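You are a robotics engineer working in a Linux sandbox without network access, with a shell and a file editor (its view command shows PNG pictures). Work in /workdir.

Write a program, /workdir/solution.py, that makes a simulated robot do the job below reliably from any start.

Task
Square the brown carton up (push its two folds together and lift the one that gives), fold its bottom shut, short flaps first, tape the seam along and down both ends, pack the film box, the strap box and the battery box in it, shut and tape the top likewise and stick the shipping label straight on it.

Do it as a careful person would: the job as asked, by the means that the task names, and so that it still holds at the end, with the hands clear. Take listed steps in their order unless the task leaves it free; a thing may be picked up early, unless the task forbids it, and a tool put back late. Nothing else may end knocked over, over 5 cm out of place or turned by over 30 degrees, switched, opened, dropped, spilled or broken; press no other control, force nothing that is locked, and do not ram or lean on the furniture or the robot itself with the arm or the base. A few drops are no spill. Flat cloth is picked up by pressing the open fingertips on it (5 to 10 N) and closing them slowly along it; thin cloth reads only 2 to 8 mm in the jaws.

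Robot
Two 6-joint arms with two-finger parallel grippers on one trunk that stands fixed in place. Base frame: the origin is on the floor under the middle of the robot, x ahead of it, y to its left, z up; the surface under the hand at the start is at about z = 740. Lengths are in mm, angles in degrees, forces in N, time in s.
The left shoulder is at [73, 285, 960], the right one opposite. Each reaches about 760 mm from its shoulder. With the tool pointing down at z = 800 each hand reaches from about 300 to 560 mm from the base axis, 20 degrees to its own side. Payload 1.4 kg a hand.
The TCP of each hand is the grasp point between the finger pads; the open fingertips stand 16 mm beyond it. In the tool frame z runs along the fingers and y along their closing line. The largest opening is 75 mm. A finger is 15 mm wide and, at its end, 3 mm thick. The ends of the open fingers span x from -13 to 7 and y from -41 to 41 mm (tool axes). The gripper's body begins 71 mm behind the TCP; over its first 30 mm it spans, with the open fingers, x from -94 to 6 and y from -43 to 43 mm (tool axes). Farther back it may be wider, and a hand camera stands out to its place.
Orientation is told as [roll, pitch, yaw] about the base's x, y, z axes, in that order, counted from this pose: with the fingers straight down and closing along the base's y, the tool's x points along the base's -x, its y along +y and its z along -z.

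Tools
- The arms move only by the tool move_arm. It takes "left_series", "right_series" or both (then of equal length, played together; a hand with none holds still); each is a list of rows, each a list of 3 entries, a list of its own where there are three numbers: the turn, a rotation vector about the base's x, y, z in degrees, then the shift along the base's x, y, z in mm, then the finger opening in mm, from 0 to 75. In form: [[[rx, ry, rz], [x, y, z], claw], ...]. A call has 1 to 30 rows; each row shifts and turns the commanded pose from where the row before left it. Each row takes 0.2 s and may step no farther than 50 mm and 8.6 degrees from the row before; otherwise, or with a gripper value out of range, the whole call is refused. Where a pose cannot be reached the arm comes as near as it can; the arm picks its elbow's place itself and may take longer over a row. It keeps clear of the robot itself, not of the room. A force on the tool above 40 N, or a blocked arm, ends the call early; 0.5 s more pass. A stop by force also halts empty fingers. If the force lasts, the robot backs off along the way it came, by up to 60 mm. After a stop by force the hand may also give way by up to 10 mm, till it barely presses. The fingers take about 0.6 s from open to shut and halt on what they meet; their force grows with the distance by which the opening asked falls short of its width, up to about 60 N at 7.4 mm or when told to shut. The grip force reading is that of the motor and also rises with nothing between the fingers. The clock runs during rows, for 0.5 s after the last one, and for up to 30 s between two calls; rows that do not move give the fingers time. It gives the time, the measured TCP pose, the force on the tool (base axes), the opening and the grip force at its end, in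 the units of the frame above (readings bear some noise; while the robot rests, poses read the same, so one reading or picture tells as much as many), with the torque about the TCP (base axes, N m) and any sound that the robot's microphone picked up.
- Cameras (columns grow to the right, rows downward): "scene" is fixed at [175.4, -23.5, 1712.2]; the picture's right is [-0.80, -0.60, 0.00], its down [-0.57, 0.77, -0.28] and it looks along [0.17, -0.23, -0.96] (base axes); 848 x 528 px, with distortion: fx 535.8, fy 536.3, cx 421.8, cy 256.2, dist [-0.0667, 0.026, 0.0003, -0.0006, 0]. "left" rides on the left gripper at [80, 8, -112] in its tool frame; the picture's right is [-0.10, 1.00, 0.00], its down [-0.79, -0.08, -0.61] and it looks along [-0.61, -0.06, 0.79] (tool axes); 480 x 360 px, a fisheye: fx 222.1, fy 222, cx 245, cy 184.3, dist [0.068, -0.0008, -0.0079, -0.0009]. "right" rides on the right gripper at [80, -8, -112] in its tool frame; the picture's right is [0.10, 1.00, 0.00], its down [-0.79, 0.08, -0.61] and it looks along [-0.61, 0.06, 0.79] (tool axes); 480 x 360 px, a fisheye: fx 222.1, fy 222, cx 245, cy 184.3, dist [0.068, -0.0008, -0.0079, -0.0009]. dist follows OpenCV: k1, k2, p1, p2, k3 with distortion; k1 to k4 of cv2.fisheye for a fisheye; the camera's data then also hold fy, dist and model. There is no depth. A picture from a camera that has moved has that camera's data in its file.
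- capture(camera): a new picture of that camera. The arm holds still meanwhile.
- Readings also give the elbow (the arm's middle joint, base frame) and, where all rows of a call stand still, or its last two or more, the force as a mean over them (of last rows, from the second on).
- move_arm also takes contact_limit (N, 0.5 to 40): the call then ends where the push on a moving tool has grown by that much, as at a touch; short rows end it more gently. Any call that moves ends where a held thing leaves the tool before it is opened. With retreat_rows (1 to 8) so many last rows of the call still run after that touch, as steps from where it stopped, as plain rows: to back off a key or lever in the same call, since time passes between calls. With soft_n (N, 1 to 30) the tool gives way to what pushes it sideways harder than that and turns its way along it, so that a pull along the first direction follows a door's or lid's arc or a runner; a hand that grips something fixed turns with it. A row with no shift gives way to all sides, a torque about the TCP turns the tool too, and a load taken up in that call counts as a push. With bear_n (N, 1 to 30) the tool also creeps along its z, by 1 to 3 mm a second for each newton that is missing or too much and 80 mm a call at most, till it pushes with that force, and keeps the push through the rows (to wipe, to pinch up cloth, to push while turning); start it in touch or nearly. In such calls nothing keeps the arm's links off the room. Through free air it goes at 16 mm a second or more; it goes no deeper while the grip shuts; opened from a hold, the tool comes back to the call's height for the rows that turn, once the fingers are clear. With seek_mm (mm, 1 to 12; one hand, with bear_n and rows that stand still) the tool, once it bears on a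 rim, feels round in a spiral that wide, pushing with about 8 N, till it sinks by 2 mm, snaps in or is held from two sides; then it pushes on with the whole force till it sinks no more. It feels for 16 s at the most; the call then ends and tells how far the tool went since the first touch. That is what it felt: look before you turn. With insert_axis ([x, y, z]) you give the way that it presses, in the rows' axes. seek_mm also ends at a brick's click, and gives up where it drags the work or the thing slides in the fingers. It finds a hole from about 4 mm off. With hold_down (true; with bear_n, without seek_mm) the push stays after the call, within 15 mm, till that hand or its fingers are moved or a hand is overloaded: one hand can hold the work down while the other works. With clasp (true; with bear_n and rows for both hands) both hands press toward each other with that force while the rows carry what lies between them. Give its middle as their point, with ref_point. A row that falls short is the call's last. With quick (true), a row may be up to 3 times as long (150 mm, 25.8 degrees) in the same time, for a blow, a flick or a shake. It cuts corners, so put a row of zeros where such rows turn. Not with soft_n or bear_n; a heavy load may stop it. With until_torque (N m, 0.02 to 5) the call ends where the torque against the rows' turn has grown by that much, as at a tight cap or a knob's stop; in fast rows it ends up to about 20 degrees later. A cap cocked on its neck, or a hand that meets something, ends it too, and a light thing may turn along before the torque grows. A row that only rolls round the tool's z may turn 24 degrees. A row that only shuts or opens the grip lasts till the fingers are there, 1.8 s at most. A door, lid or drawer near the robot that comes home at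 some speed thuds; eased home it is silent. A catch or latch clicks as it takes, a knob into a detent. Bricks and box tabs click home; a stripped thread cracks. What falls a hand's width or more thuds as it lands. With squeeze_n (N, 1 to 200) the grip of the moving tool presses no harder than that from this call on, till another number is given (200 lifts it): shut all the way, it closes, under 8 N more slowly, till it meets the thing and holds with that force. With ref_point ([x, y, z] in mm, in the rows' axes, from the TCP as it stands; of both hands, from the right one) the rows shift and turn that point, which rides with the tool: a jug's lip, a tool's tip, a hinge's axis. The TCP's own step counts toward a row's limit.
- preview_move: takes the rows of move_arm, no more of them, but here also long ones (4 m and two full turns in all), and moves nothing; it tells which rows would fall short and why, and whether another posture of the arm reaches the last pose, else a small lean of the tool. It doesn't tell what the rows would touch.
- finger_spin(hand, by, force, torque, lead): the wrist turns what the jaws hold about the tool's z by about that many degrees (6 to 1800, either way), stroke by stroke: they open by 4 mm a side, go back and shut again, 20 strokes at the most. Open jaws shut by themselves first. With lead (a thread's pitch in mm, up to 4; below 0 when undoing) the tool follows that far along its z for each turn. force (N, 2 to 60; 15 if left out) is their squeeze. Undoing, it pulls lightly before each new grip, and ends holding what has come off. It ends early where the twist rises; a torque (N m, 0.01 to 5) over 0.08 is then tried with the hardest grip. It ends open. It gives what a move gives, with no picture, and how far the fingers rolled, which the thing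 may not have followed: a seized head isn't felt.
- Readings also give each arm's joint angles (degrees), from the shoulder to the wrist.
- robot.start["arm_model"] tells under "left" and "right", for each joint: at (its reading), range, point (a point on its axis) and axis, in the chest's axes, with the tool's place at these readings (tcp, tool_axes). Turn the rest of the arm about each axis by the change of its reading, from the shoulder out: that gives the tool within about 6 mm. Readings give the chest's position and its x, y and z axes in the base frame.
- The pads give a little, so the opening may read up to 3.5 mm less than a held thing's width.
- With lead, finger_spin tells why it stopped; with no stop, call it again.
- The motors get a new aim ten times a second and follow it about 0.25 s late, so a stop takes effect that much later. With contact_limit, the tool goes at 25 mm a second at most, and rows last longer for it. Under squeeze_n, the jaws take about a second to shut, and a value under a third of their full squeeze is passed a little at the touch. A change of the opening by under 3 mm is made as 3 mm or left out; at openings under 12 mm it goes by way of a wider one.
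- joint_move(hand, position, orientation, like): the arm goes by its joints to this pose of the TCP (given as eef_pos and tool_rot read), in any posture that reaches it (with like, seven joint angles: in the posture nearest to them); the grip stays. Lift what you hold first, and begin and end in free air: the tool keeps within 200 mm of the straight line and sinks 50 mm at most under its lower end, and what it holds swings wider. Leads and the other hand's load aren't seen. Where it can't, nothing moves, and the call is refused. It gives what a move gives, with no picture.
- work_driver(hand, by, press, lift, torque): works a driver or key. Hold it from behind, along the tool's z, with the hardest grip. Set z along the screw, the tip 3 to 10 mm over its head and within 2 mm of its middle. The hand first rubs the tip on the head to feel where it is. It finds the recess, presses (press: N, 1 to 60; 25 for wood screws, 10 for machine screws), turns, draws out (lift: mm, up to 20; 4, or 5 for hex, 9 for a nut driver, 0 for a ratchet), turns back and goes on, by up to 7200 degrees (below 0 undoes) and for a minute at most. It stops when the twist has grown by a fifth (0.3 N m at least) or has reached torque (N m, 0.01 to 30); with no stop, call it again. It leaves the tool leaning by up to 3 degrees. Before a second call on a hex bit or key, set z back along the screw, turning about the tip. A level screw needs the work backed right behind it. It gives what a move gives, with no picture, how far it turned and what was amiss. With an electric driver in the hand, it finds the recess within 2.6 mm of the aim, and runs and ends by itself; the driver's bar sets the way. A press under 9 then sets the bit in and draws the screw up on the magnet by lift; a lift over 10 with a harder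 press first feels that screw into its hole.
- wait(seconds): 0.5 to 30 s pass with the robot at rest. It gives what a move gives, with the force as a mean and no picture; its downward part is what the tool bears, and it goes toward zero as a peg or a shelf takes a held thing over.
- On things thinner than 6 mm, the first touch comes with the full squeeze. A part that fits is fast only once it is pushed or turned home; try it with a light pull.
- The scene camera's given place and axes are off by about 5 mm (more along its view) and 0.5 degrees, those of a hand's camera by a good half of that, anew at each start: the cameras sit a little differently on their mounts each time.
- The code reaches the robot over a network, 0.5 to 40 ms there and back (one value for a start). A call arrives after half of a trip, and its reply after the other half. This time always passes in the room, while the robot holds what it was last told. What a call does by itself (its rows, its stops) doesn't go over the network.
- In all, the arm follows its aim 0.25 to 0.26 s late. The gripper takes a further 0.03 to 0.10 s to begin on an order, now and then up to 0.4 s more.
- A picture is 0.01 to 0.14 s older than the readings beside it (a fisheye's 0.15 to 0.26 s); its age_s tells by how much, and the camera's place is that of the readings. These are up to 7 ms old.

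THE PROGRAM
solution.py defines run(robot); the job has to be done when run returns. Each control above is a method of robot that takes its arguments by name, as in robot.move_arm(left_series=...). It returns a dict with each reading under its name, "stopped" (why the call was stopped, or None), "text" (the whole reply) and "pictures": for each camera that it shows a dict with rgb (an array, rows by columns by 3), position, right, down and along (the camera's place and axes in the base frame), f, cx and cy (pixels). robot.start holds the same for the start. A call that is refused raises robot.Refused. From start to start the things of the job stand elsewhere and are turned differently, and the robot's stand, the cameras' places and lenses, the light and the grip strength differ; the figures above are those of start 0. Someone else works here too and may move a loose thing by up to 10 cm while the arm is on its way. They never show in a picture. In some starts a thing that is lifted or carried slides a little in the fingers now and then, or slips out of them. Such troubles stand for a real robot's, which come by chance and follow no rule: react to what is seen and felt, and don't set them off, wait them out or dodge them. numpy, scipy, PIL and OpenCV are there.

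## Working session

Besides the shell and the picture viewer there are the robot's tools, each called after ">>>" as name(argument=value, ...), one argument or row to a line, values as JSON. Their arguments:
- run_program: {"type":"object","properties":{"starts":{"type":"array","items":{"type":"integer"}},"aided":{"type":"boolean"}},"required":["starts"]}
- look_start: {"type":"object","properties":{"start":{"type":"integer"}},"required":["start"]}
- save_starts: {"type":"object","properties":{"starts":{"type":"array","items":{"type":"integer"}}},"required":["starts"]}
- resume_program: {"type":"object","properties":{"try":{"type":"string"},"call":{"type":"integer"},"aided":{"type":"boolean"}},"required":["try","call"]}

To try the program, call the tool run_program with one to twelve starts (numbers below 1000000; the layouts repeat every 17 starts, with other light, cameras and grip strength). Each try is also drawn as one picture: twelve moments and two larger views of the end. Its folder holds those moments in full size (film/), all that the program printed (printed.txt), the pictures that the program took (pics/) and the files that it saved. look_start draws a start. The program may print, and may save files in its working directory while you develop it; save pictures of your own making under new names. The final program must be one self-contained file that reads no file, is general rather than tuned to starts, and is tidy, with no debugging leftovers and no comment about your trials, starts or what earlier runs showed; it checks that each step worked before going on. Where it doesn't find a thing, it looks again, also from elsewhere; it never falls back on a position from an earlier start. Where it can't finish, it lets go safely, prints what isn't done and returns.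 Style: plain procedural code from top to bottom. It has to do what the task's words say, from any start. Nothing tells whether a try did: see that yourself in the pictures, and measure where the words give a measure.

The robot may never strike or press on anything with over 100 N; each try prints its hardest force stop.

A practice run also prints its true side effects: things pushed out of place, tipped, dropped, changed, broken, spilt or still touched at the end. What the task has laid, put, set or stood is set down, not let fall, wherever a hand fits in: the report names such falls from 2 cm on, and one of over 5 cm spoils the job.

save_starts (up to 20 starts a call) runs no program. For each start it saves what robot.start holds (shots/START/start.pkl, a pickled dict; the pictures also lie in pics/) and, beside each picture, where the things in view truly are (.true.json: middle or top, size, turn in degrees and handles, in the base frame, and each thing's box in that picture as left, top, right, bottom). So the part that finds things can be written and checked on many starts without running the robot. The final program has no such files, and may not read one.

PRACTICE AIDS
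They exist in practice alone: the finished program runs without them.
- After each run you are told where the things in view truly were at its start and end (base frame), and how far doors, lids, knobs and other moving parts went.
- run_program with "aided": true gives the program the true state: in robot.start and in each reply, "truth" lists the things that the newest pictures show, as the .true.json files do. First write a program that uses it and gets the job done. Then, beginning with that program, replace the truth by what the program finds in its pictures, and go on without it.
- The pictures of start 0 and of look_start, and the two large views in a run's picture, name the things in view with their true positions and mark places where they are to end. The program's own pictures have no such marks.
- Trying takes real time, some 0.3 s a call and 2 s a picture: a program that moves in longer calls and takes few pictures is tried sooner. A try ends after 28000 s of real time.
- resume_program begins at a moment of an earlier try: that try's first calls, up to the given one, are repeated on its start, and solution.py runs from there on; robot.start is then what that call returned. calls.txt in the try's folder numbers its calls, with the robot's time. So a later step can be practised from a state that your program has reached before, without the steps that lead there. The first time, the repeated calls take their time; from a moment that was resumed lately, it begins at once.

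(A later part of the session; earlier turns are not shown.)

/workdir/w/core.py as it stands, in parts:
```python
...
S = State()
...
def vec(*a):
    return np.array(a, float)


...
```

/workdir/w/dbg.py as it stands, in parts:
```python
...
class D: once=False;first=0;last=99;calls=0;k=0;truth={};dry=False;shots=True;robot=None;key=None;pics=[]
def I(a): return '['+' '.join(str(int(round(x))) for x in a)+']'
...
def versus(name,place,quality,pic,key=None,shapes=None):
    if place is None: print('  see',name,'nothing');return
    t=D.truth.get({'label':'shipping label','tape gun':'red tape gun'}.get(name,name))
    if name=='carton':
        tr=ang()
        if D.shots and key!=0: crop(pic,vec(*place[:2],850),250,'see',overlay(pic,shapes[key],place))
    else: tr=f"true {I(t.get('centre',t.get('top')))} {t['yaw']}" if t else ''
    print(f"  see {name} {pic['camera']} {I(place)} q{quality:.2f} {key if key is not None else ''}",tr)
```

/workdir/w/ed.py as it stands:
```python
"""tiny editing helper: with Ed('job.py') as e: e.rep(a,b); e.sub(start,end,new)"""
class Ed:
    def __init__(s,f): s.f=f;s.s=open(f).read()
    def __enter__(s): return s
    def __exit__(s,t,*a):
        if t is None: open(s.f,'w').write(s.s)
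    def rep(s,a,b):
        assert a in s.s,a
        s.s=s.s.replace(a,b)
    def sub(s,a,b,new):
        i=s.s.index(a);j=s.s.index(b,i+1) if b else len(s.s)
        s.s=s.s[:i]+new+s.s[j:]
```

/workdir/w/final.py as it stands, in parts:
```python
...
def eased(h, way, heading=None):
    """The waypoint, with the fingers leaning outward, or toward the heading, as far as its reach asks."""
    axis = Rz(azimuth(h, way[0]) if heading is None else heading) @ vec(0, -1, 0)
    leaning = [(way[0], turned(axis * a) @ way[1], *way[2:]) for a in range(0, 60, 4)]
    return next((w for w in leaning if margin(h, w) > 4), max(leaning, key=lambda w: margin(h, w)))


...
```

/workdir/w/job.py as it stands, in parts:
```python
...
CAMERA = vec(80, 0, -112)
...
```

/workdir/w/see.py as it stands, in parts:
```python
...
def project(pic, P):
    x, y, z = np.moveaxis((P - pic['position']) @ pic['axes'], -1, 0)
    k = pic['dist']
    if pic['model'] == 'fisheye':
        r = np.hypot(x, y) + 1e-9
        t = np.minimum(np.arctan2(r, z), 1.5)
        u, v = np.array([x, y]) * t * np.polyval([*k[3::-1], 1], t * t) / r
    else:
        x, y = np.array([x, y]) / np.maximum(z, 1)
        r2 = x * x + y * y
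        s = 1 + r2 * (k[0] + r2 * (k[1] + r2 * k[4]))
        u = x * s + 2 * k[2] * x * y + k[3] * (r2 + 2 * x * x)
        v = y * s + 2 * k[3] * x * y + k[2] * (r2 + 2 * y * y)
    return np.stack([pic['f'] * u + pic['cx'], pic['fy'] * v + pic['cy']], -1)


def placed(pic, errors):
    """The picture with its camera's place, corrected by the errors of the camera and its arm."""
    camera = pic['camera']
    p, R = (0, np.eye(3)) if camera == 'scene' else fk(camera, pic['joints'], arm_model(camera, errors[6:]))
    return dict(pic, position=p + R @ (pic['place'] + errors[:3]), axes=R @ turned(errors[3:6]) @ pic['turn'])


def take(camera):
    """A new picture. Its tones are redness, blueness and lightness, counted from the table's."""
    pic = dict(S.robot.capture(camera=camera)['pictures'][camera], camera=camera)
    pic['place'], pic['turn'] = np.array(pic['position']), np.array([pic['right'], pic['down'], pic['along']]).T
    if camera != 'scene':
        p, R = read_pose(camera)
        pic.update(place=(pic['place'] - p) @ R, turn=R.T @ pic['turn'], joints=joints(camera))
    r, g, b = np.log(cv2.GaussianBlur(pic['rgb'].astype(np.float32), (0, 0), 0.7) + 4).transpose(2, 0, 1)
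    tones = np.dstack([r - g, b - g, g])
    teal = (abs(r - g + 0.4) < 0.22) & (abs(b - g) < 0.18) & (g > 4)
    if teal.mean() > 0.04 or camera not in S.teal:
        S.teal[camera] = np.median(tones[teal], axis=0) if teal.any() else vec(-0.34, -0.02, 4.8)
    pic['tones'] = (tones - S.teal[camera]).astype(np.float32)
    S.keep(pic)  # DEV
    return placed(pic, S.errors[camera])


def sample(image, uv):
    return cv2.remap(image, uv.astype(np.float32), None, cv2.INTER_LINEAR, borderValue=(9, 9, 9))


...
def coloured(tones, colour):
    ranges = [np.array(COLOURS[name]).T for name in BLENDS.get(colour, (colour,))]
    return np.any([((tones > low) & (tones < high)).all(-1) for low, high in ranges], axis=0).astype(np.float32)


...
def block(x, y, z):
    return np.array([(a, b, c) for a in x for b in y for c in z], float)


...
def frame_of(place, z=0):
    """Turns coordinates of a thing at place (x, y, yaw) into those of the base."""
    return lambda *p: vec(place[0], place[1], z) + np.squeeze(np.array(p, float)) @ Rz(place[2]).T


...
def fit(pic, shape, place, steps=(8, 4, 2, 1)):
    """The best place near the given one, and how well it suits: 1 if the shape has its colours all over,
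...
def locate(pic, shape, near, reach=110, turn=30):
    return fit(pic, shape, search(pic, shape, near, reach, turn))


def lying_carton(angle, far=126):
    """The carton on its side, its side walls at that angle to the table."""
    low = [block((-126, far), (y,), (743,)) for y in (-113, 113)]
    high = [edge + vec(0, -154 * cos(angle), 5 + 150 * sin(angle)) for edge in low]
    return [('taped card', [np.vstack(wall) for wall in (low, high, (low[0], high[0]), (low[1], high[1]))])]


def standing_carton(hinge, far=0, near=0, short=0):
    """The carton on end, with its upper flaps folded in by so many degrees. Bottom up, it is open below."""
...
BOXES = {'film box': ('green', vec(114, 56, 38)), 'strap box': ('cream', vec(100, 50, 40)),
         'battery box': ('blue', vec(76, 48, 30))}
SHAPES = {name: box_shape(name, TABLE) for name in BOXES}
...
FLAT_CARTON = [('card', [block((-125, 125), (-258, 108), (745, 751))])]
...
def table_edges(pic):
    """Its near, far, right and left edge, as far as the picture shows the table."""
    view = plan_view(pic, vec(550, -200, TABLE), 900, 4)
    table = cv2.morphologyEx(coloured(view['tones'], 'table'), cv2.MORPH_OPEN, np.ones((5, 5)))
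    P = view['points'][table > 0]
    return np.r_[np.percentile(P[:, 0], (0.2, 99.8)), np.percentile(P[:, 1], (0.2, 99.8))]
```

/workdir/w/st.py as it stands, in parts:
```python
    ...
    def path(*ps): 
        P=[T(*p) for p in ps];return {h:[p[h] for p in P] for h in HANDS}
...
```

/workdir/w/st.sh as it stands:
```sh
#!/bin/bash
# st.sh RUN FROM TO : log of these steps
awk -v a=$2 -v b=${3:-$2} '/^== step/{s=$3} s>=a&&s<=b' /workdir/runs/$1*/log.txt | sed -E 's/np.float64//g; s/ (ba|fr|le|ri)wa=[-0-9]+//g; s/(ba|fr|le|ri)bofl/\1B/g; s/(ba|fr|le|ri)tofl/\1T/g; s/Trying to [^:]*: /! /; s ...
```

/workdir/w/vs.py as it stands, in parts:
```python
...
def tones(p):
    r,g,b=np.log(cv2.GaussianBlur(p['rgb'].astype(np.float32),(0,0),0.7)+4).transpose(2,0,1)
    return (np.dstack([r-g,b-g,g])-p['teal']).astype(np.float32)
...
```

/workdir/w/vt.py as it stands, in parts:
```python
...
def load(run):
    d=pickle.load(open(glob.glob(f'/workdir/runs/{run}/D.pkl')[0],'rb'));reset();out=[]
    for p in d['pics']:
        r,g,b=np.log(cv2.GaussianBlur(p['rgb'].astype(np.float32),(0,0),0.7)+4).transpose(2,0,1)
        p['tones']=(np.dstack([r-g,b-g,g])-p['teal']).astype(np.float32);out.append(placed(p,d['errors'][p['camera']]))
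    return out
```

View /workdir/w/a.png

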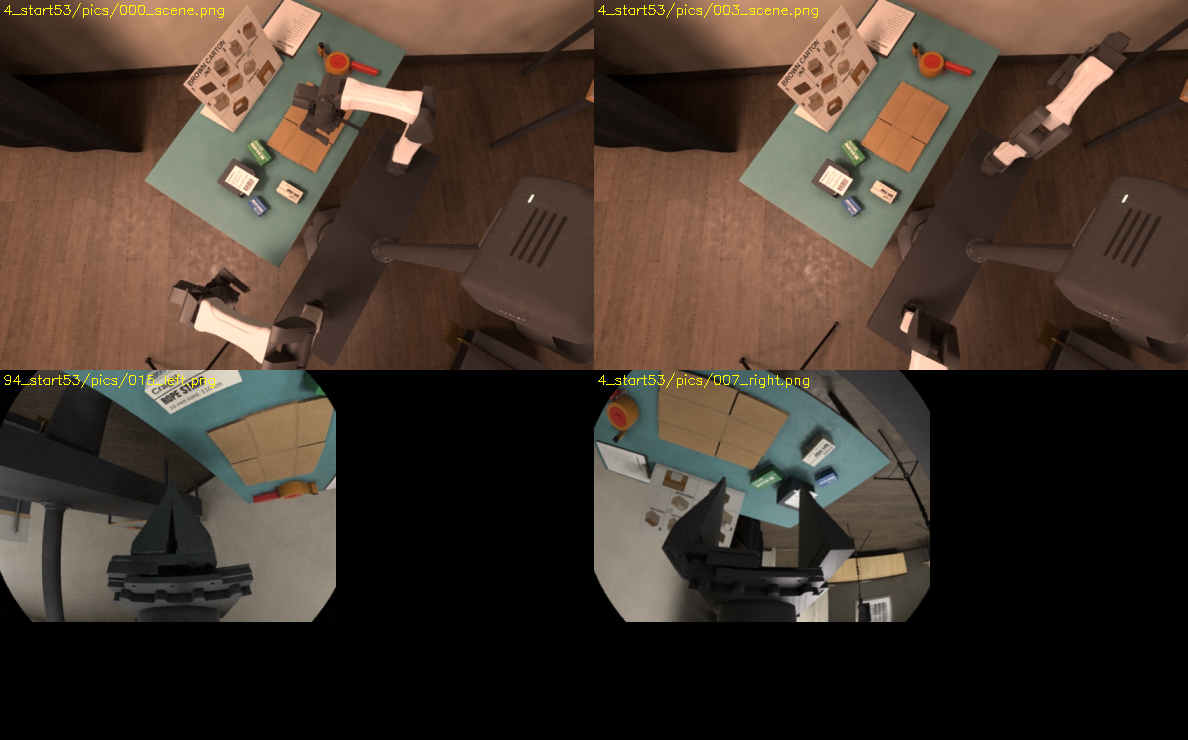

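```bash
cd /workdir/w; N=22 W=150 ./st.sh 094_start52 10 10; N=14 W=150 X=rivals ./st.sh 094_start51 12 12;  N=26 W=190 X=rivals ./st.sh 094_start51 13 14
```

```text
== step 10 call 231 t 507.2
  scene [412 -251 3] q0.90 standing  [488 -254 866] 93.0 90
  see tape gun right [514 -659 14] q0.70  true [510 -663 769] 13.0
 r tip[459 -690 745] err[-6 0 -9][0 1 -1] F[-2 2 2] w21.8
 roller [-1 -120 -40] [2 -10 -4] 21.8 0 left [4 -4 9] 52
 roller [0 -122 -27] [-1 -7 -10] 21.8 1 left [4 -4 9] 48
 roller [4 -124 -4] [-1 -5 -9] 21.8 2 left [4 -4 9] 47
 roller [8 -113 30] [1 -4 -2] 21.8 2 left [2 -1 2] 25
 roller [-34 -118 -35] [0 -4 -2] 21.8 3 left [1 3 -2] 22
! the roller has missed the top.
  scene [412 -249 0] q0.91 standing  [489 -253 866] 90.0 90
  see tape gun right [530 -666 16] q0.57  true [526 -670 769] 15.0
! the tape gun has been moved.
  scene [412 -249 1] q0.91 standing  [489 -253 866] 90.0 90
UNREACH right [ 449. -671.  889.] [-53.  74.  14.  95.  76.  84.]
UNREACH right [ 449. -671.  889.] [-53.  74.  14.  95.  76.  84.]
  see tape gun right [532 -666 16] q0.79  true [526 -670 769] 15.0
UNREACH right [ 479. -699.  819.] [-52.  82.  14.  87.  76.  85.]
UNREACH right [ 479. -699.  769.] [-52.  87.  14.  82.  76.  85.]
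UNREACH right [ 479. -699.  769.] [-52.  87.  14.  82.  76.  85.]
UNREACH right [ 479. -699.  769.] [-52.  87.  14.  82.  76.  85.]
 r tip[449 -657 744] err[-33 39 -10][1 0 -1] F[1 -4 7] w0.0
== step 12 call 298 t 658.0
  scene [415 -266 -1] q0.87 lying 
clasp {'left': ((16.78854827764973), -45, 45), 'right': ((45.30062286050082), -65, 55)}
 l tip[425 -161 830] err[8 -8 11][-2 -1 0] F[-4 12 0] w0.0
 r tip[404 -377 811] err[-9 2 -8][1 1 0] F[0 -9 -1] w0.0
    clasp  baB=90 frB=90 frT=1 leB=92
 l tip[405 -164 805] err[5 -7 13][-2 -1 -1] F[-11 13 2] w0.0
 r tip[395 -381 800] err[-5 3 8][1 1 -1] F[-6 -4 3] w0.0
    carried  baB=90 frB=90 frT=1 leB=90 riB=91 [362 -274 774] 87.0 41
  scene [490 -272 -3] q0.84 upright  [414 -273 792] 87.0 90
! it has fallen back.
  scene [488 -272 -1] q0.84 upright  [414 -273 792] 87.0 90
clasp {'left': ((17.98650970763199), -50, 45), 'right': ((57.78393916316719), -75, 55)}
 l tip[540 -171 827] err[-1 -7 8][-1 -1 -1] F[-6 13 2] w0.0
== step 13 call 342 t 750.3
  scene [354 -266 -4] q0.89 standing  frT=1 [285 -266 792] 86.0 90
  see film box scene [480 -78 -3] q0.76  true [488 -79 759] 178.0
  see strap box scene [307 -70 34] q0.95  true [314 -70 760] 33.0
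 direct strap box 30 180 (0, 0, 0)
  see strap box right [305 -67 33] q0.89  true [314 -70 760] 33.0
 r tip[301 -68 759] err[-4 -1 -2][1 1 0] F[1 1 3] w75.0
 r tip[302 -67 808] err[-3 0 -3][0 1 0] F[1 0 -4] w47.5
 r tip[327 -264 774] err[8 2 -1][1 -2 -1] F[0 -2 4] w47.5
    in  baB=90 frB=90 leB=90 riB=90 [293 -277 793] 90.0 90
STOP ["right hand out of reach, approached as far as the arm can: row 1 (row 1: the arm can't take that pose from this posture; short by 0.0 mm and 4.0 degrees)"]
! an arm was stopped on its way.
  scene [350 -272 -1] q0.82 standing  [280 -275 792] 89.0 90
  see film box scene [481 -78 -2] q0.76  true [488 -79 759] 178.0
  see strap box scene [728 -421 22] q-0.11  true [328 -264 767] 84.0
  see strap box left [645 -398 -88] q0.39  true [328 -264 767] 84.0
  see strap box right [642 -663 89] q0.23  true [328 -264 767] 84.0
  see strap box right [751 -46 -28] q0.45  true [328 -264 767] 84.0
  see strap box left [363 364 -53] q-0.35  true [328 -264 767] 84.0
 direct film box 26 180 (0, 0, -12)
  see film box right [481 -74 -2] q0.75  true [488 -79 759] 178.0
 r tip[481 -73 759] err[-1 -2 -1][0 0 0] F[1 -1 2] w75.0
 r tip[480 -72 803] err[-1 -1 -6][0 1 0] F[0 -1 -4] w57.5
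 r tip[384 -276 773] err[-2 0 0][0 1 0] F[1 -1 6] w57.5
    in  leB=90 riB=90 [281 -275 793] 88.0 90
  see film box right [383 -280 88] q0.79  true [392 -283 767] -92.0
```

>>> save_starts(
  starts=[1000,1001,1002,1003,1004,1005,1006,1007,1008,1009,1010,1011,1012,1013,1014,1015,1016,1017,1018,1019],
)

```text
shots/1000: start.pkl, pics/000_scene.true.json, pics/000_right.true.json, pics/000_left.true.json
shots/1001: start.pkl, pics/000_scene.true.json, pics/000_right.true.json, pics/000_left.true.json
shots/1002: start.pkl, pics/000_scene.true.json, pics/000_right.true.json, pics/000_left.true.json
shots/1003: start.pkl, pics/000_scene.true.json, pics/000_right.true.json, pics/000_left.true.json
shots/1004: start.pkl, pics/000_scene.true.json, pics/000_right.true.json, pics/000_left.true.json
shots/1005: start.pkl, pics/000_scene.true.json, pics/000_right.true.json, pics/000_left.true.json
shots/1006: start.pkl, pics/000_scene.true.json, pics/000_right.true.json, pics/000_left.true.json
shots/1007: start.pkl, pics/000_scene.true.json, pics/000_right.true.json, pics/000_left.true.json
shots/1008: start.pkl, pics/000_scene.true.json, pics/000_right.true.json, pics/000_left.true.json
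shots/1009: start.pkl, pics/000_scene.true.json, pics/000_right.true.json, pics/000_left.true.json
shots/1010: start.pkl, pics/000_scene.true.json, pics/000_right.true.json, pics/000_left.true.json
shots/1011: start.pkl, pics/000_scene.true.json, pics/000_right.true.json, pics/000_left.true.json
shots/1012: start.pkl, pics/000_scene.true.json, pics/000_right.true.json, pics/000_left.true.json
shots/1013: start.pkl, pics/000_scene.true.json, pics/000_right.true.json, pics/000_left.true.json
shots/1014: start.pkl, pics/000_scene.true.json, pics/000_right.true.json, pics/000_left.true.json
shots/1015: start.pkl, pics/000_scene.true.json, pics/000_right.true.json, pics/000_left.true.json
shots/1016: start.pkl, pics/000_scene.true.json, pics/000_right.true.json, pics/000_left.true.json
shots/1017: start.pkl, pics/000_scene.true.json, pics/000_right.true.json, pics/000_left.true.json
shots/1018: start.pkl, pics/000_scene.true.json, pics/000_right.true.json, pics/000_left.true.json
shots/1019: start.pkl, pics/000_scene.true.json, pics/000_right.true.json, pics/000_left.true.json
```

```bash
cd /workdir/w; cat vs.py; python3 - <<'X'
from job import *
S.arm=dict(DRAWING)
for c in ((354,-266,-4),(400,-270,0),(400,-310,0)):
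  W,Z=frame_of(vec(*c)),Rz(c[2])
  for x,y,z,roll in ((33,-3,791,10),(30,-8,838,10),(0,-12,975,0)):
    w=at(W(-x,y,z),Z@Ry(roll)@rpy(0,0,90));print(c,ik('right',*w[:2])[0].round(),(w[0]+w[1]@CAMERA).round())
X
grep -n "move_arm" /workdir/runs/094_start51/calls.txt | sed -n 1,2p
```

```text
"""offline test of the standing carton's pose on recorded scene pictures. usage: vs.py run-globs"""
import sys,glob,re,pickle,os
from see import *
import see,dbg
from dbg import I
from multiprocessing import Pool
def tones(p):
    r,g,b=np.log(cv2.GaussianBlur(p['rgb'].astype(np.float32),(0,0),0.7)+4).transpose(2,0,1)
    return (np.dstack([r-g,b-g,g])-p['teal']).astype(np.float32)
def cases(d):
    Dk=pickle.load(open(d+'/D.pkl','rb'));steps=[(int(m[1]),int(m[2])) for m in re.finditer(r'== step (\d+) call (\d+)',open(d+'/log.txt').read())]
    for n,c in steps:
        if n<4 or n in(12,24,25) or n>27: continue
        p=next((p for p in Dk['pics'] if p['call']>c and p['camera']=='scene'),None)
        if p is None or 'brown carton' not in p['truth']: continue
        k=n if n<12 else (n-13 if n>=17 else 4)
        fl=dict(far=0,near=0,short=0) if k==4 else dict(far=0,near=0,short=90) if k==5 else dict(far=46,near=0,short=90) if k==6 else dict(far=46,near=46,short=90) if k==7 else dict(far=90,near=90,short=90)
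        t=p['truth']['brown carton'];y=t['yaw']+(90 if n<12 else -90)
        tr=np.r_[(vec(*t['centre'])+Rz(y)@vec(77,0,0))[:2],y]
        if k>7 or abs((y+180)%360-180)>90: tr[2]=(y+110)%180-110
        yield d.split('/')[-1][-2:],n,placed(dict(p,tones=tones(p)),Dk['errors']['scene']),917 if n<12 else 846,fl,tr
def one(c):
    d,n,p,h,fl,tr=c;sh=standing_carton(h,**fl)
    pl,q=(see.locate_carton if hasattr(see,'locate_carton') else locate)(p,sh,tr+(9,-7,3),40,12)
    if os.environ.get('PIC'):
        dbg.D.k=0;dbg.crop(p,vec(*pl[:2],850),230,f'{d}_{n:02d}',dbg.overlay(p,sh,pl))
    return d,n,pl-tr,q
if __name__=='__main__':
    os.makedirs('/tmp/vs',exist_ok=True)
    C=[c for g in sys.argv[1:] for d in sorted(glob.glob('/workdir/runs/'+g+'*')) for c in cases(d)]
    os.chdir('/tmp/vs');R=Pool(4).map(one,C);last=None
    for d,n,e,q in R:
        if d!=last: print(f'\n{d}:',end='');last=d
        print(f' {n}{I(e)}{q*100:.0f}',end='')
    E=np.array([r[2] for r in R]);print('\nmean',E.mean(0).round(1),'sd',E.std(0).round(1),'max',abs(E).max(0).round(1))
(354, -266, -4) [ 14.  25. 122.  43.  87. -72.] [ 335. -348.  901.]
(354, -266, -4) [ 13.  18. 118.  53.  87. -73.] [ 337. -353.  948.]
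(354, -266, -4) [ 13.   7.  98.  75.  90. -73.] [ 348. -358. 1087.]
(400, -270, 0) [ 12.  32. 111.  48.  88. -78.] [ 386. -353.  901.]
(400, -270, 0) [ 11.  26. 106.  57.  88. -79.] [ 389. -358.  948.]
(400, -270, 0) [ 10.  16.  87.  77.  90. -80.] [ 400. -362. 1087.]
(400, -310, 0) [  5.  31. 112.  47.  89. -85.] [ 386. -393.  901.]
(400, -310, 0) [  4.  25. 108.  57.  89. -86.] [ 389. -398.  948.]
(400, -310, 0) [  4.  15.  89.  76.  90. -86.] [ 400. -402. 1087.]
1:1 0.8 s move_arm
2:2 4.2 s move_arm
```

```bash
cd /workdir/w; d=$(ls -d /workdir/runs/094_start51*); sed -n 356,372p $d/calls.txt | tr '\n' ';'; echo; python3 - <<'X'
import pickle,glob,os
from job import *
for f in glob.glob('st3/750.3*'):
    n,c,st=pickle.load(open(f,'rb'));S.__dict__.update(st);print(n,c,S.height,S.errors['right'][6:].round(1))
S.carton=vec(354,-266,-4)
W,Z=frame_of(S.carton),Rz(-4)
for w in (at(W(0,-12,975),Z@rpy(0,0,90)),at(W(0,-12,1010),Z@rpy(0,0,90))):
    w=eased('right',w);q=ik('right',*w[:2]);print(q)
X
```

```text
356 775.0 s move_arm;357 776.2 s move_arm;358 776.2 s capture;359 777.6 s move_arm;360 778.3 s joint_move;361 779.1 s joint_move;362 780.4 s move_arm;363 781.7 s move_arm;364 783.3 s move_arm;365 789.8 s move_arm;366 793.1 s move_arm;367 793.2 s capture;368 793.3 s capture;369 797.7 s move_arm;370 798.8 s move_arm;371 798.8 s capture;372 803.0 s move_arm;
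13 342 1010 [ 9.4  1.4 -3.7 -0.  -0.8  0.   0.2  0.4  0.2  4.  -0.7  0.7]
(array([ 12.4,   5.1,  99.8,  71.3,  90.5, -74.1]), np.float64(16.727737152552734))
(array([ 12.4,   5.5,  91.4,  79.3,  90.5, -74.2]), np.float64(8.723548693717404))
```

```bash
cd /workdir/w; cat > vp.py <<'X'
import sys,glob,re,pickle,os
from see import *
from vs import tones
from dbg import I
from multiprocessing import Pool
def cases(d):
    Dk=pickle.load(open(d+'/D.pkl','rb'));steps=[(int(m[1]),int(m[2])) for m in re.finditer(r'== step (\d+) call (\d+)',open(d+'/log.txt').read())]
    for n,c in steps:
        if n not in (11,12,13): continue
        p=next((p for p in Dk['pics'] if p['call']>c and p['camera']=='scene'),None)
        if p: yield d.split('/')[-1][-2:],n,placed(dict(p,tones=tones(p)),Dk['errors']['scene'])
def one(c):
    d,n,p=c;o=[]
    for sh in (lying_carton(90,55),standing_carton(917,90,90,90),standing_carton(846)):
        pl,q=locate(p,sh,vec(420,-220,0),100,12);o.append((pl,q))
    P=frame_of(o[0][0],898)(block(range(-110,41,2),range(-98,99,2),(0,))).reshape(76,99,3)
    t=sample(p['tones'],project(p,P));g=np.linalg.norm(t[3:,3:]-t[:-3,:-3],axis=2);g2=np.linalg.norm(t[3:,:-3]-t[:-3,3:],axis=2);g=np.maximum(g,g2)
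    return f"{d} {n} "+' '.join('%.2f'%q for pl,q in o)+' edges %.3f %.3f spread %.2f'%((g>.2).mean(),(g>.3).mean(),np.linalg.norm(np.subtract(*np.percentile(t,(92,8),axis=(0,1)))))
if __name__=='__main__':
    C=[c for g in sys.argv[1:] for d in sorted(glob.glob('/workdir/runs/'+g+'*')) if os.path.exists(d+'/D.pkl') for c in cases(d)]
    print('\n'.join(sorted(Pool(2).map(one,C),key=lambda s:s[3:5])))
X
python3 vp.py 079 092 094
```

```text
24 11 0.81 0.88 0.87 edges 0.141 0.108 spread 0.67
34 11 0.80 0.91 0.90 edges 0.145 0.118 spread 0.72
37 11 0.82 0.91 0.91 edges 0.154 0.118 spread 0.78
51 11 0.78 0.89 0.89 edges 0.181 0.125 spread 0.72
54 11 0.77 0.91 0.91 edges 0.165 0.141 spread 0.78
55 11 0.68 0.89 0.88 edges 0.142 0.108 spread 0.74
24 12 0.88 0.84 0.82 edges 0.000 0.000 spread 0.13
34 12 0.88 0.84 0.85 edges 0.000 0.000 spread 0.10
37 12 0.86 0.87 0.87 edges 0.000 0.000 spread 0.13
51 12 0.87 0.87 0.87 edges 0.000 0.000 spread 0.10
54 12 0.87 0.83 0.83 edges 0.000 0.000 spread 0.12
55 12 0.84 0.84 0.83 edges 0.015 0.009 spread 0.12
24 13 0.82 0.86 0.86 edges 0.371 0.271 spread 1.76
37 13 0.79 0.89 0.89 edges 0.556 0.396 spread 1.66
51 13 0.79 0.89 0.89 edges 0.331 0.172 spread 1.35
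54 13 0.79 0.90 0.89 edges 0.449 0.313 spread 1.84
55 13 0.71 0.86 0.85 edges 0.359 0.241 spread 1.51
```

```bash
cd /workdir/w; ls /workdir/shots | wc -l; python3 - <<'X'
from ed import Ed
with Ed('see.py') as e:
    e.sub("    r, g, b = np.log(cv2.GaussianBlur(pic['rgb']","    S.keep(pic)","    pic['tones'] = tones_of(pic['rgb'], camera)\n")
    e.rep('''def take(camera):
    """A new picture. Its tones are redness, blueness and lightness, counted from the table's."""
''','''def tones_of(rgb, camera):
    """Redness, blueness and lightness, counted from those of the teal table, the least red of all large surfaces."""
    r, g, b = np.log(cv2.GaussianBlur(rgb.astype(np.float32), (0, 0), 0.7) + 4).transpose(2, 0, 1)
    tones = np.dstack([r - g, b - g, g])
    lit = tones[g > 3.8]
    if camera not in S.teal:
        S.teal[camera] = np.median(lit[lit[:, 0] <= np.percentile(lit[:, 0], 10)], axis=0)
    teal = lit[(abs(lit - S.teal[camera])[:, :2] < (0.18, 0.14)).all(1)]
    if len(teal) > 0.04 * g.size:
        S.teal[camera] = np.median(teal, axis=0)
    return (tones - S.teal[camera]).astype(np.float32)


def take(camera):
''')
X
cat > vc.py <<'X'
import glob,pickle,json,sys
from see import *
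from dbg import I
from multiprocessing import Pool
def one(f):
    k=f.split('/')[-2];st=pickle.load(open(f,'rb'));S.teal={};p=dict(st['pictures']['scene'],camera='scene')
    p['place'],p['turn']=np.array(p['position']),np.array([p['right'],p['down'],p['along']]).T
    p['tones']=tones_of(p['rgb'],'scene');p=placed(p,np.zeros(6))
    T={t['name']:t for t in (lambda j:j if isinstance(j,list) else j['things'])(json.load(open(f.replace('start.pkl','pics/000_scene.true.json'))))}
    o={}
    for n,m,dy in (('film box',0,0),('strap box',0,0),('battery box',0,0),('label','shipping label',90),('tape gun','red tape gun',0)):
        t=T.get(m or n)
        if t: pl=vec(*t['centre'][:2],t['yaw']+dy);o[n]=fit(p,SHAPES[n],pl)[1]
    t=T.get('brown carton')
    if t: o['carton']=fit(p,FLAT_CARTON,vec(*t['centre'][:2],t['yaw']+90))[1]
    return int(k),S.teal['scene'],o,coloured(p['tones'],'table').mean()
if __name__=='__main__':
    R=Pool(2).map(one,glob.glob('/workdir/shots/*/start.pkl'));pickle.dump(R,open('/tmp/vc.pkl','wb'))
    A=np.array([r[1] for r in R]);print(np.percentile(A,(0,5,25,50,75,95,100),axis=0).T.round(2).tolist())
    for key in (lambda r:r[1][0],lambda r:r[1][1],lambda r:r[1][2]):
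        R.sort(key=key)
        for k,t,o,a in R[:2]+R[-3:]: print(k,*['%.2f'%x for x in t],'%.2f'%a,{n[:2]:int(100*q) for n,q in o.items()})
X
python3 vc.py
```

```text
37
[[-0.39, -0.39, -0.35, -0.32, -0.29, -0.27, -0.26], [-0.1, -0.09, -0.06, -0.03, -0.01, 0.02, 0.05], [4.5, 4.59, 4.74, 4.8, 4.91, 5.05, 5.06]]
1 -0.39 0.05 4.97 0.28 {'fi': 85, 'st': 94, 'ba': 73, 'la': 80, 'ca': 51}
2 -0.39 0.00 4.58 0.20 {'fi': 79, 'st': 95, 'ba': 81, 'la': 83, 'ca': 58}
8 -0.27 -0.07 4.75 0.23 {'fi': 82, 'st': 94, 'ba': 81, 'la': 83, 'ca': 56}
4 -0.27 -0.10 4.75 0.28 {'fi': 59, 'st': 87, 'ba': 81, 'la': 32, 'ca': 82}
1001 -0.26 -0.06 4.59 0.19 {'fi': 79, 'st': 87, 'ba': 29, 'la': 73, 'ca': 87}
4 -0.27 -0.10 4.75 0.28 {'fi': 59, 'st': 87, 'ba': 81, 'la': 32, 'ca': 82}
1019 -0.30 -0.09 4.74 0.18 {'fi': 77, 'st': 92, 'ba': 79, 'la': 41, 'ca': 64}
15 -0.34 0.02 4.77 0.24 {'fi': 73, 'st': 51, 'ba': 59, 'la': 61}
1018 -0.35 0.03 5.05 0.20 {'fi': 87, 'st': 94, 'ba': 71, 'la': 82, 'ca': 73}
1 -0.39 0.05 4.97 0.28 {'fi': 85, 'st': 94, 'ba': 73, 'la': 80, 'ca': 51}
1014 -0.31 -0.04 4.50 0.21 {'fi': 79, 'st': 57, 'ba': 0, 'la': 55, 'ca': 76}
2 -0.39 0.00 4.58 0.20 {'fi': 79, 'st': 95, 'ba': 81, 'la': 83, 'ca': 58}
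10 -0.29 -0.04 5.05 0.23 {'fi': 85, 'st': 94, 'ba': 82, 'la': 85, 'ca': 84}
1018 -0.35 0.03 5.05 0.20 {'fi': 87, 'st': 94, 'ba': 71, 'la': 82, 'ca': 73}
3 -0.28 -0.06 5.06 0.26 {'fi': 81, 'st': 95, 'ba': 77, 'la': 83, 'ca': 59}
```

```bash
cd /workdir/w; cat > /tmp/t.py <<'X'
import pickle,glob
from see import *
for d in sorted(glob.glob('/workdir/runs/09[24]*'))+glob.glob('/workdir/runs/07[01]*'):
    try: Dk=pickle.load(open(d+'/D.pkl','rb'));P=Dk['pics']
    except Exception: continue
    S.teal={};o=''
    for c in ('scene','left','right'):
        T=[]
        for p in P:
            if p['camera']==c: tones_of(p['rgb'],c);T.append(S.teal[c])
        T=np.array(T)
        if len(T): o+=' %s %.2f..%.2f %.2f..%.2f %.1f..%.1f'%(c[0],T[:,0].min(),T[:,0].max(),T[:,1].min(),T[:,1].max(),T[:,2].min(),T[:,2].max())
    print(d[-2:],o)
X
PYTHONPATH=. python3 /tmp/t.py
```

```text
Traceback (most recent call last):
  File "/tmp/t.py", line 2, in <module>
    from see import *
  File "/workdir/w/see.py", line 1, in <module>
    from core import *  # DEV
    ^^^^^^^^^^^^^^^^^^
  File "/workdir/w/core.py", line 4, in <module>
    import cv2
ModuleNotFoundError: No module named 'cv2'
```

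>>> save_starts(
  starts=[53,1020,1021,1022,1023,1024,1025,1026,1027,1028,1029,1030,1031,1032,1033,1034,1035,1036,1037,1038],
)

```text
shots/53: start.pkl, pics/000_scene.true.json, pics/000_right.true.json, pics/000_left.true.json
shots/1020: start.pkl, pics/000_scene.true.json, pics/000_right.true.json, pics/000_left.true.json
shots/1021: start.pkl, pics/000_scene.true.json, pics/000_right.true.json, pics/000_left.true.json
shots/1022: start.pkl, pics/000_scene.true.json, pics/000_right.true.json, pics/000_left.true.json
shots/1023: start.pkl, pics/000_scene.true.json, pics/000_right.true.json, pics/000_left.true.json
shots/1024: start.pkl, pics/000_scene.true.json, pics/000_right.true.json, pics/000_left.true.json
shots/1025: start.pkl, pics/000_scene.true.json, pics/000_right.true.json, pics/000_left.true.json
shots/1026: start.pkl, pics/000_scene.true.json, pics/000_right.true.json, pics/000_left.true.json
shots/1027: start.pkl, pics/000_scene.true.json, pics/000_right.true.json, pics/000_left.true.json
shots/1028: start.pkl, pics/000_scene.true.json, pics/000_right.true.json, pics/000_left.true.json
shots/1029: start.pkl, pics/000_scene.true.json, pics/000_right.true.json, pics/000_left.true.json
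shots/1030: start.pkl, pics/000_scene.true.json, pics/000_right.true.json, pics/000_left.true.json
shots/1031: start.pkl, pics/000_scene.true.json, pics/000_right.true.json, pics/000_left.true.json
shots/1032: start.pkl, pics/000_scene.true.json, pics/000_right.true.json, pics/000_left.true.json
shots/1033: start.pkl, pics/000_scene.true.json, pics/000_right.true.json, pics/000_left.true.json
shots/1034: start.pkl, pics/000_scene.true.json, pics/000_right.true.json, pics/000_left.true.json
shots/1035: start.pkl, pics/000_scene.true.json, pics/000_right.true.json, pics/000_left.true.json
shots/1036: start.pkl, pics/000_scene.true.json, pics/000_right.true.json, pics/000_left.true.json
shots/1037: start.pkl, pics/000_scene.true.json, pics/000_right.true.json, pics/000_left.true.json
shots/1038: start.pkl, pics/000_scene.true.json, pics/000_right.true.json, pics/000_left.true.json
```

```bash
cd /workdir/w; python3 vc.py | head -11
```

```text
[[-0.4, -0.39, -0.35, -0.32, -0.3, -0.26, -0.07], [-0.13, -0.09, -0.06, -0.02, 0.0, 0.02, 0.05], [4.5, 4.59, 4.72, 4.81, 4.91, 5.05, 5.07]]
1026 -0.40 0.02 4.84 0.26 {'fi': 85, 'st': 93, 'ba': 78, 'la': 82, 'ta': 37, 'ca': 67}
1 -0.39 0.05 4.97 0.28 {'fi': 85, 'st': 94, 'ba': 73, 'la': 80, 'ca': 51}
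1001 -0.26 -0.06 4.59 0.19 {'fi': 79, 'st': 87, 'ba': 29, 'la': 73, 'ca': 87}
1034 -0.24 -0.10 4.83 0.18 {'fi': 0, 'st': 7, 'ba': 78, 'la': 87, 'ca': 76}
53 -0.07 -0.13 4.92 0.10 {'fi': 79, 'st': 49, 'ba': 79, 'la': 15, 'ca': 51}
53 -0.07 -0.13 4.92 0.10 {'fi': 79, 'st': 49, 'ba': 79, 'la': 15, 'ca': 51}
1034 -0.24 -0.10 4.83 0.18 {'fi': 0, 'st': 7, 'ba': 78, 'la': 87, 'ca': 76}
1036 -0.33 0.03 4.79 0.23 {'fi': 87, 'st': 92, 'ba': 78, 'la': 83, 'ca': 53}
1018 -0.35 0.03 5.05 0.20 {'fi': 87, 'st': 94, 'ba': 71, 'la': 82, 'ca': 73}
1 -0.39 0.05 4.97 0.28 {'fi': 85, 'st': 94, 'ba': 73, 'la': 80, 'ca': 51}
```

```bash
cd /workdir/w; python3 - <<'X'
from ed import Ed
with Ed('see.py') as e:
    e.rep("    return (tones - S.teal[camera]).astype(np.float32)\n","""    tones -= S.teal[camera]
    tones[(np.maximum(r, b) > 5.51) & (g > 5.2), :2] = 0.35, -0.03
    return tones
""")
    e.rep('''the least red of all large surfaces."""''','''the least red of all large surfaces.
    What is too bright for the camera counts as white."""''')
X
cp /tmp/t.py t33.py; python3 t33.py; python3 vc.py | sed -n '1p;6p'; python3 - <<'X'
import pickle,numpy as np
R=pickle.load(open('/tmp/vc.pkl','rb'))
for n in ('film box','strap box','battery box','label','tape gun'): print(n,np.percentile([r[2][n] for r in R if n in r[2]],(10,25,50,90)).round(2))
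from see import *
from dbg import I
Dk=pickle.load(open('/workdir/runs/094_start53/D.pkl','rb'));p=Dk['pics'][0];S.teal={};p['tones']=tones_of(p['rgb'],'scene');p=placed(p,np.zeros(6))
for n in SHAPES: pl,q=locate(p,SHAPES[n],vec(480,-150,0),550,180);print(n,I(pl),round(q,2))
print(locate(p,FLAT_CARTON,vec(430,-160,0),220,48),table_edges(p))
X
```

```text
34  s -0.28..-0.27 -0.09..-0.08 4.9..5.0 l -0.32..-0.29 -0.10..-0.09 4.8..5.1 r -0.25..-0.14 -0.13..-0.11 4.7..5.0
35  s -0.28..-0.26 -0.03..-0.03 5.1..5.2 l -0.32..-0.27 -0.04..-0.03 4.9..5.2 r -0.32..-0.23 -0.02..-0.01 4.8..5.2
36  s -0.32..-0.31 -0.07..-0.07 4.7..4.8 l -0.36..-0.32 -0.06..-0.04 4.8..5.0 r -0.29..-0.22 -0.07..-0.06 4.6..4.9
37  s -0.30..-0.29 -0.04..-0.04 4.5..4.7 l -0.37..-0.33 -0.02..-0.01 4.7..5.1 r -0.32..-0.23 -0.05..-0.04 4.5..4.9
38  s -0.40..-0.40 0.04..0.04 4.9..4.9 l -0.37..-0.36 0.03..0.05 5.3..5.4 r -0.36..-0.30 0.03..0.03 4.6..4.8
51  s -0.34..-0.33 0.01..0.02 4.8..4.9 l -0.33..-0.30 -0.02..-0.01 4.8..5.0 r -0.34..-0.23 -0.00..0.01 4.6..5.0
52  s -0.35..-0.34 0.01..0.02 4.8..4.9 l -0.36..-0.31 0.01..0.02 4.7..5.0 r -0.32..-0.24 -0.01..0.00 4.5..4.8
53  s -0.07..-0.07 -0.14..-0.13 4.8..4.9 l -0.35..-0.31 -0.00..0.00 4.7..5.1 r -0.33..-0.25 -0.01..-0.00 4.6..4.9
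54  s -0.34..-0.33 -0.03..-0.02 4.6..4.8 l -0.34..-0.30 -0.01..0.00 4.5..4.9 r -0.34..-0.25 -0.03..-0.01 4.5..4.9
55  s -0.28..-0.28 -0.03..-0.03 4.8..4.9 l -0.37..-0.34 -0.02..-0.01 4.6..5.0 r -0.39..-0.32 0.01..0.02 4.7..5.0
[[-0.4, -0.39, -0.35, -0.32, -0.3, -0.26, -0.07], [-0.13, -0.09, -0.06, -0.02, 0.0, 0.02, 0.05], [4.5, 4.59, 4.72, 4.81, 4.91, 5.05, 5.07]]
53 -0.07 -0.13 4.92 0.09 {'fi': 80, 'st': 84, 'ba': 79, 'la': 83, 'ca': 51}
film box [0.35 0.64 0.8  0.86]
strap box [0.25 0.59 0.88 0.95]
battery box [0.18 0.6  0.75 0.81]
label [0.49 0.59 0.78 0.85]
tape gun [0.03 0.05 0.15 0.73]
film box [571 -109 162] 0.8
strap box [364 -32 180] 0.87
battery box [450 90 163] 0.8
tape gun [463 -684 13] 0.76
label [549 37 0] 0.83
(array([ 446. , -271. ,    0.4]), np.float64(0.9753854015841922)) [ 246.  942. -952.  256.]
```

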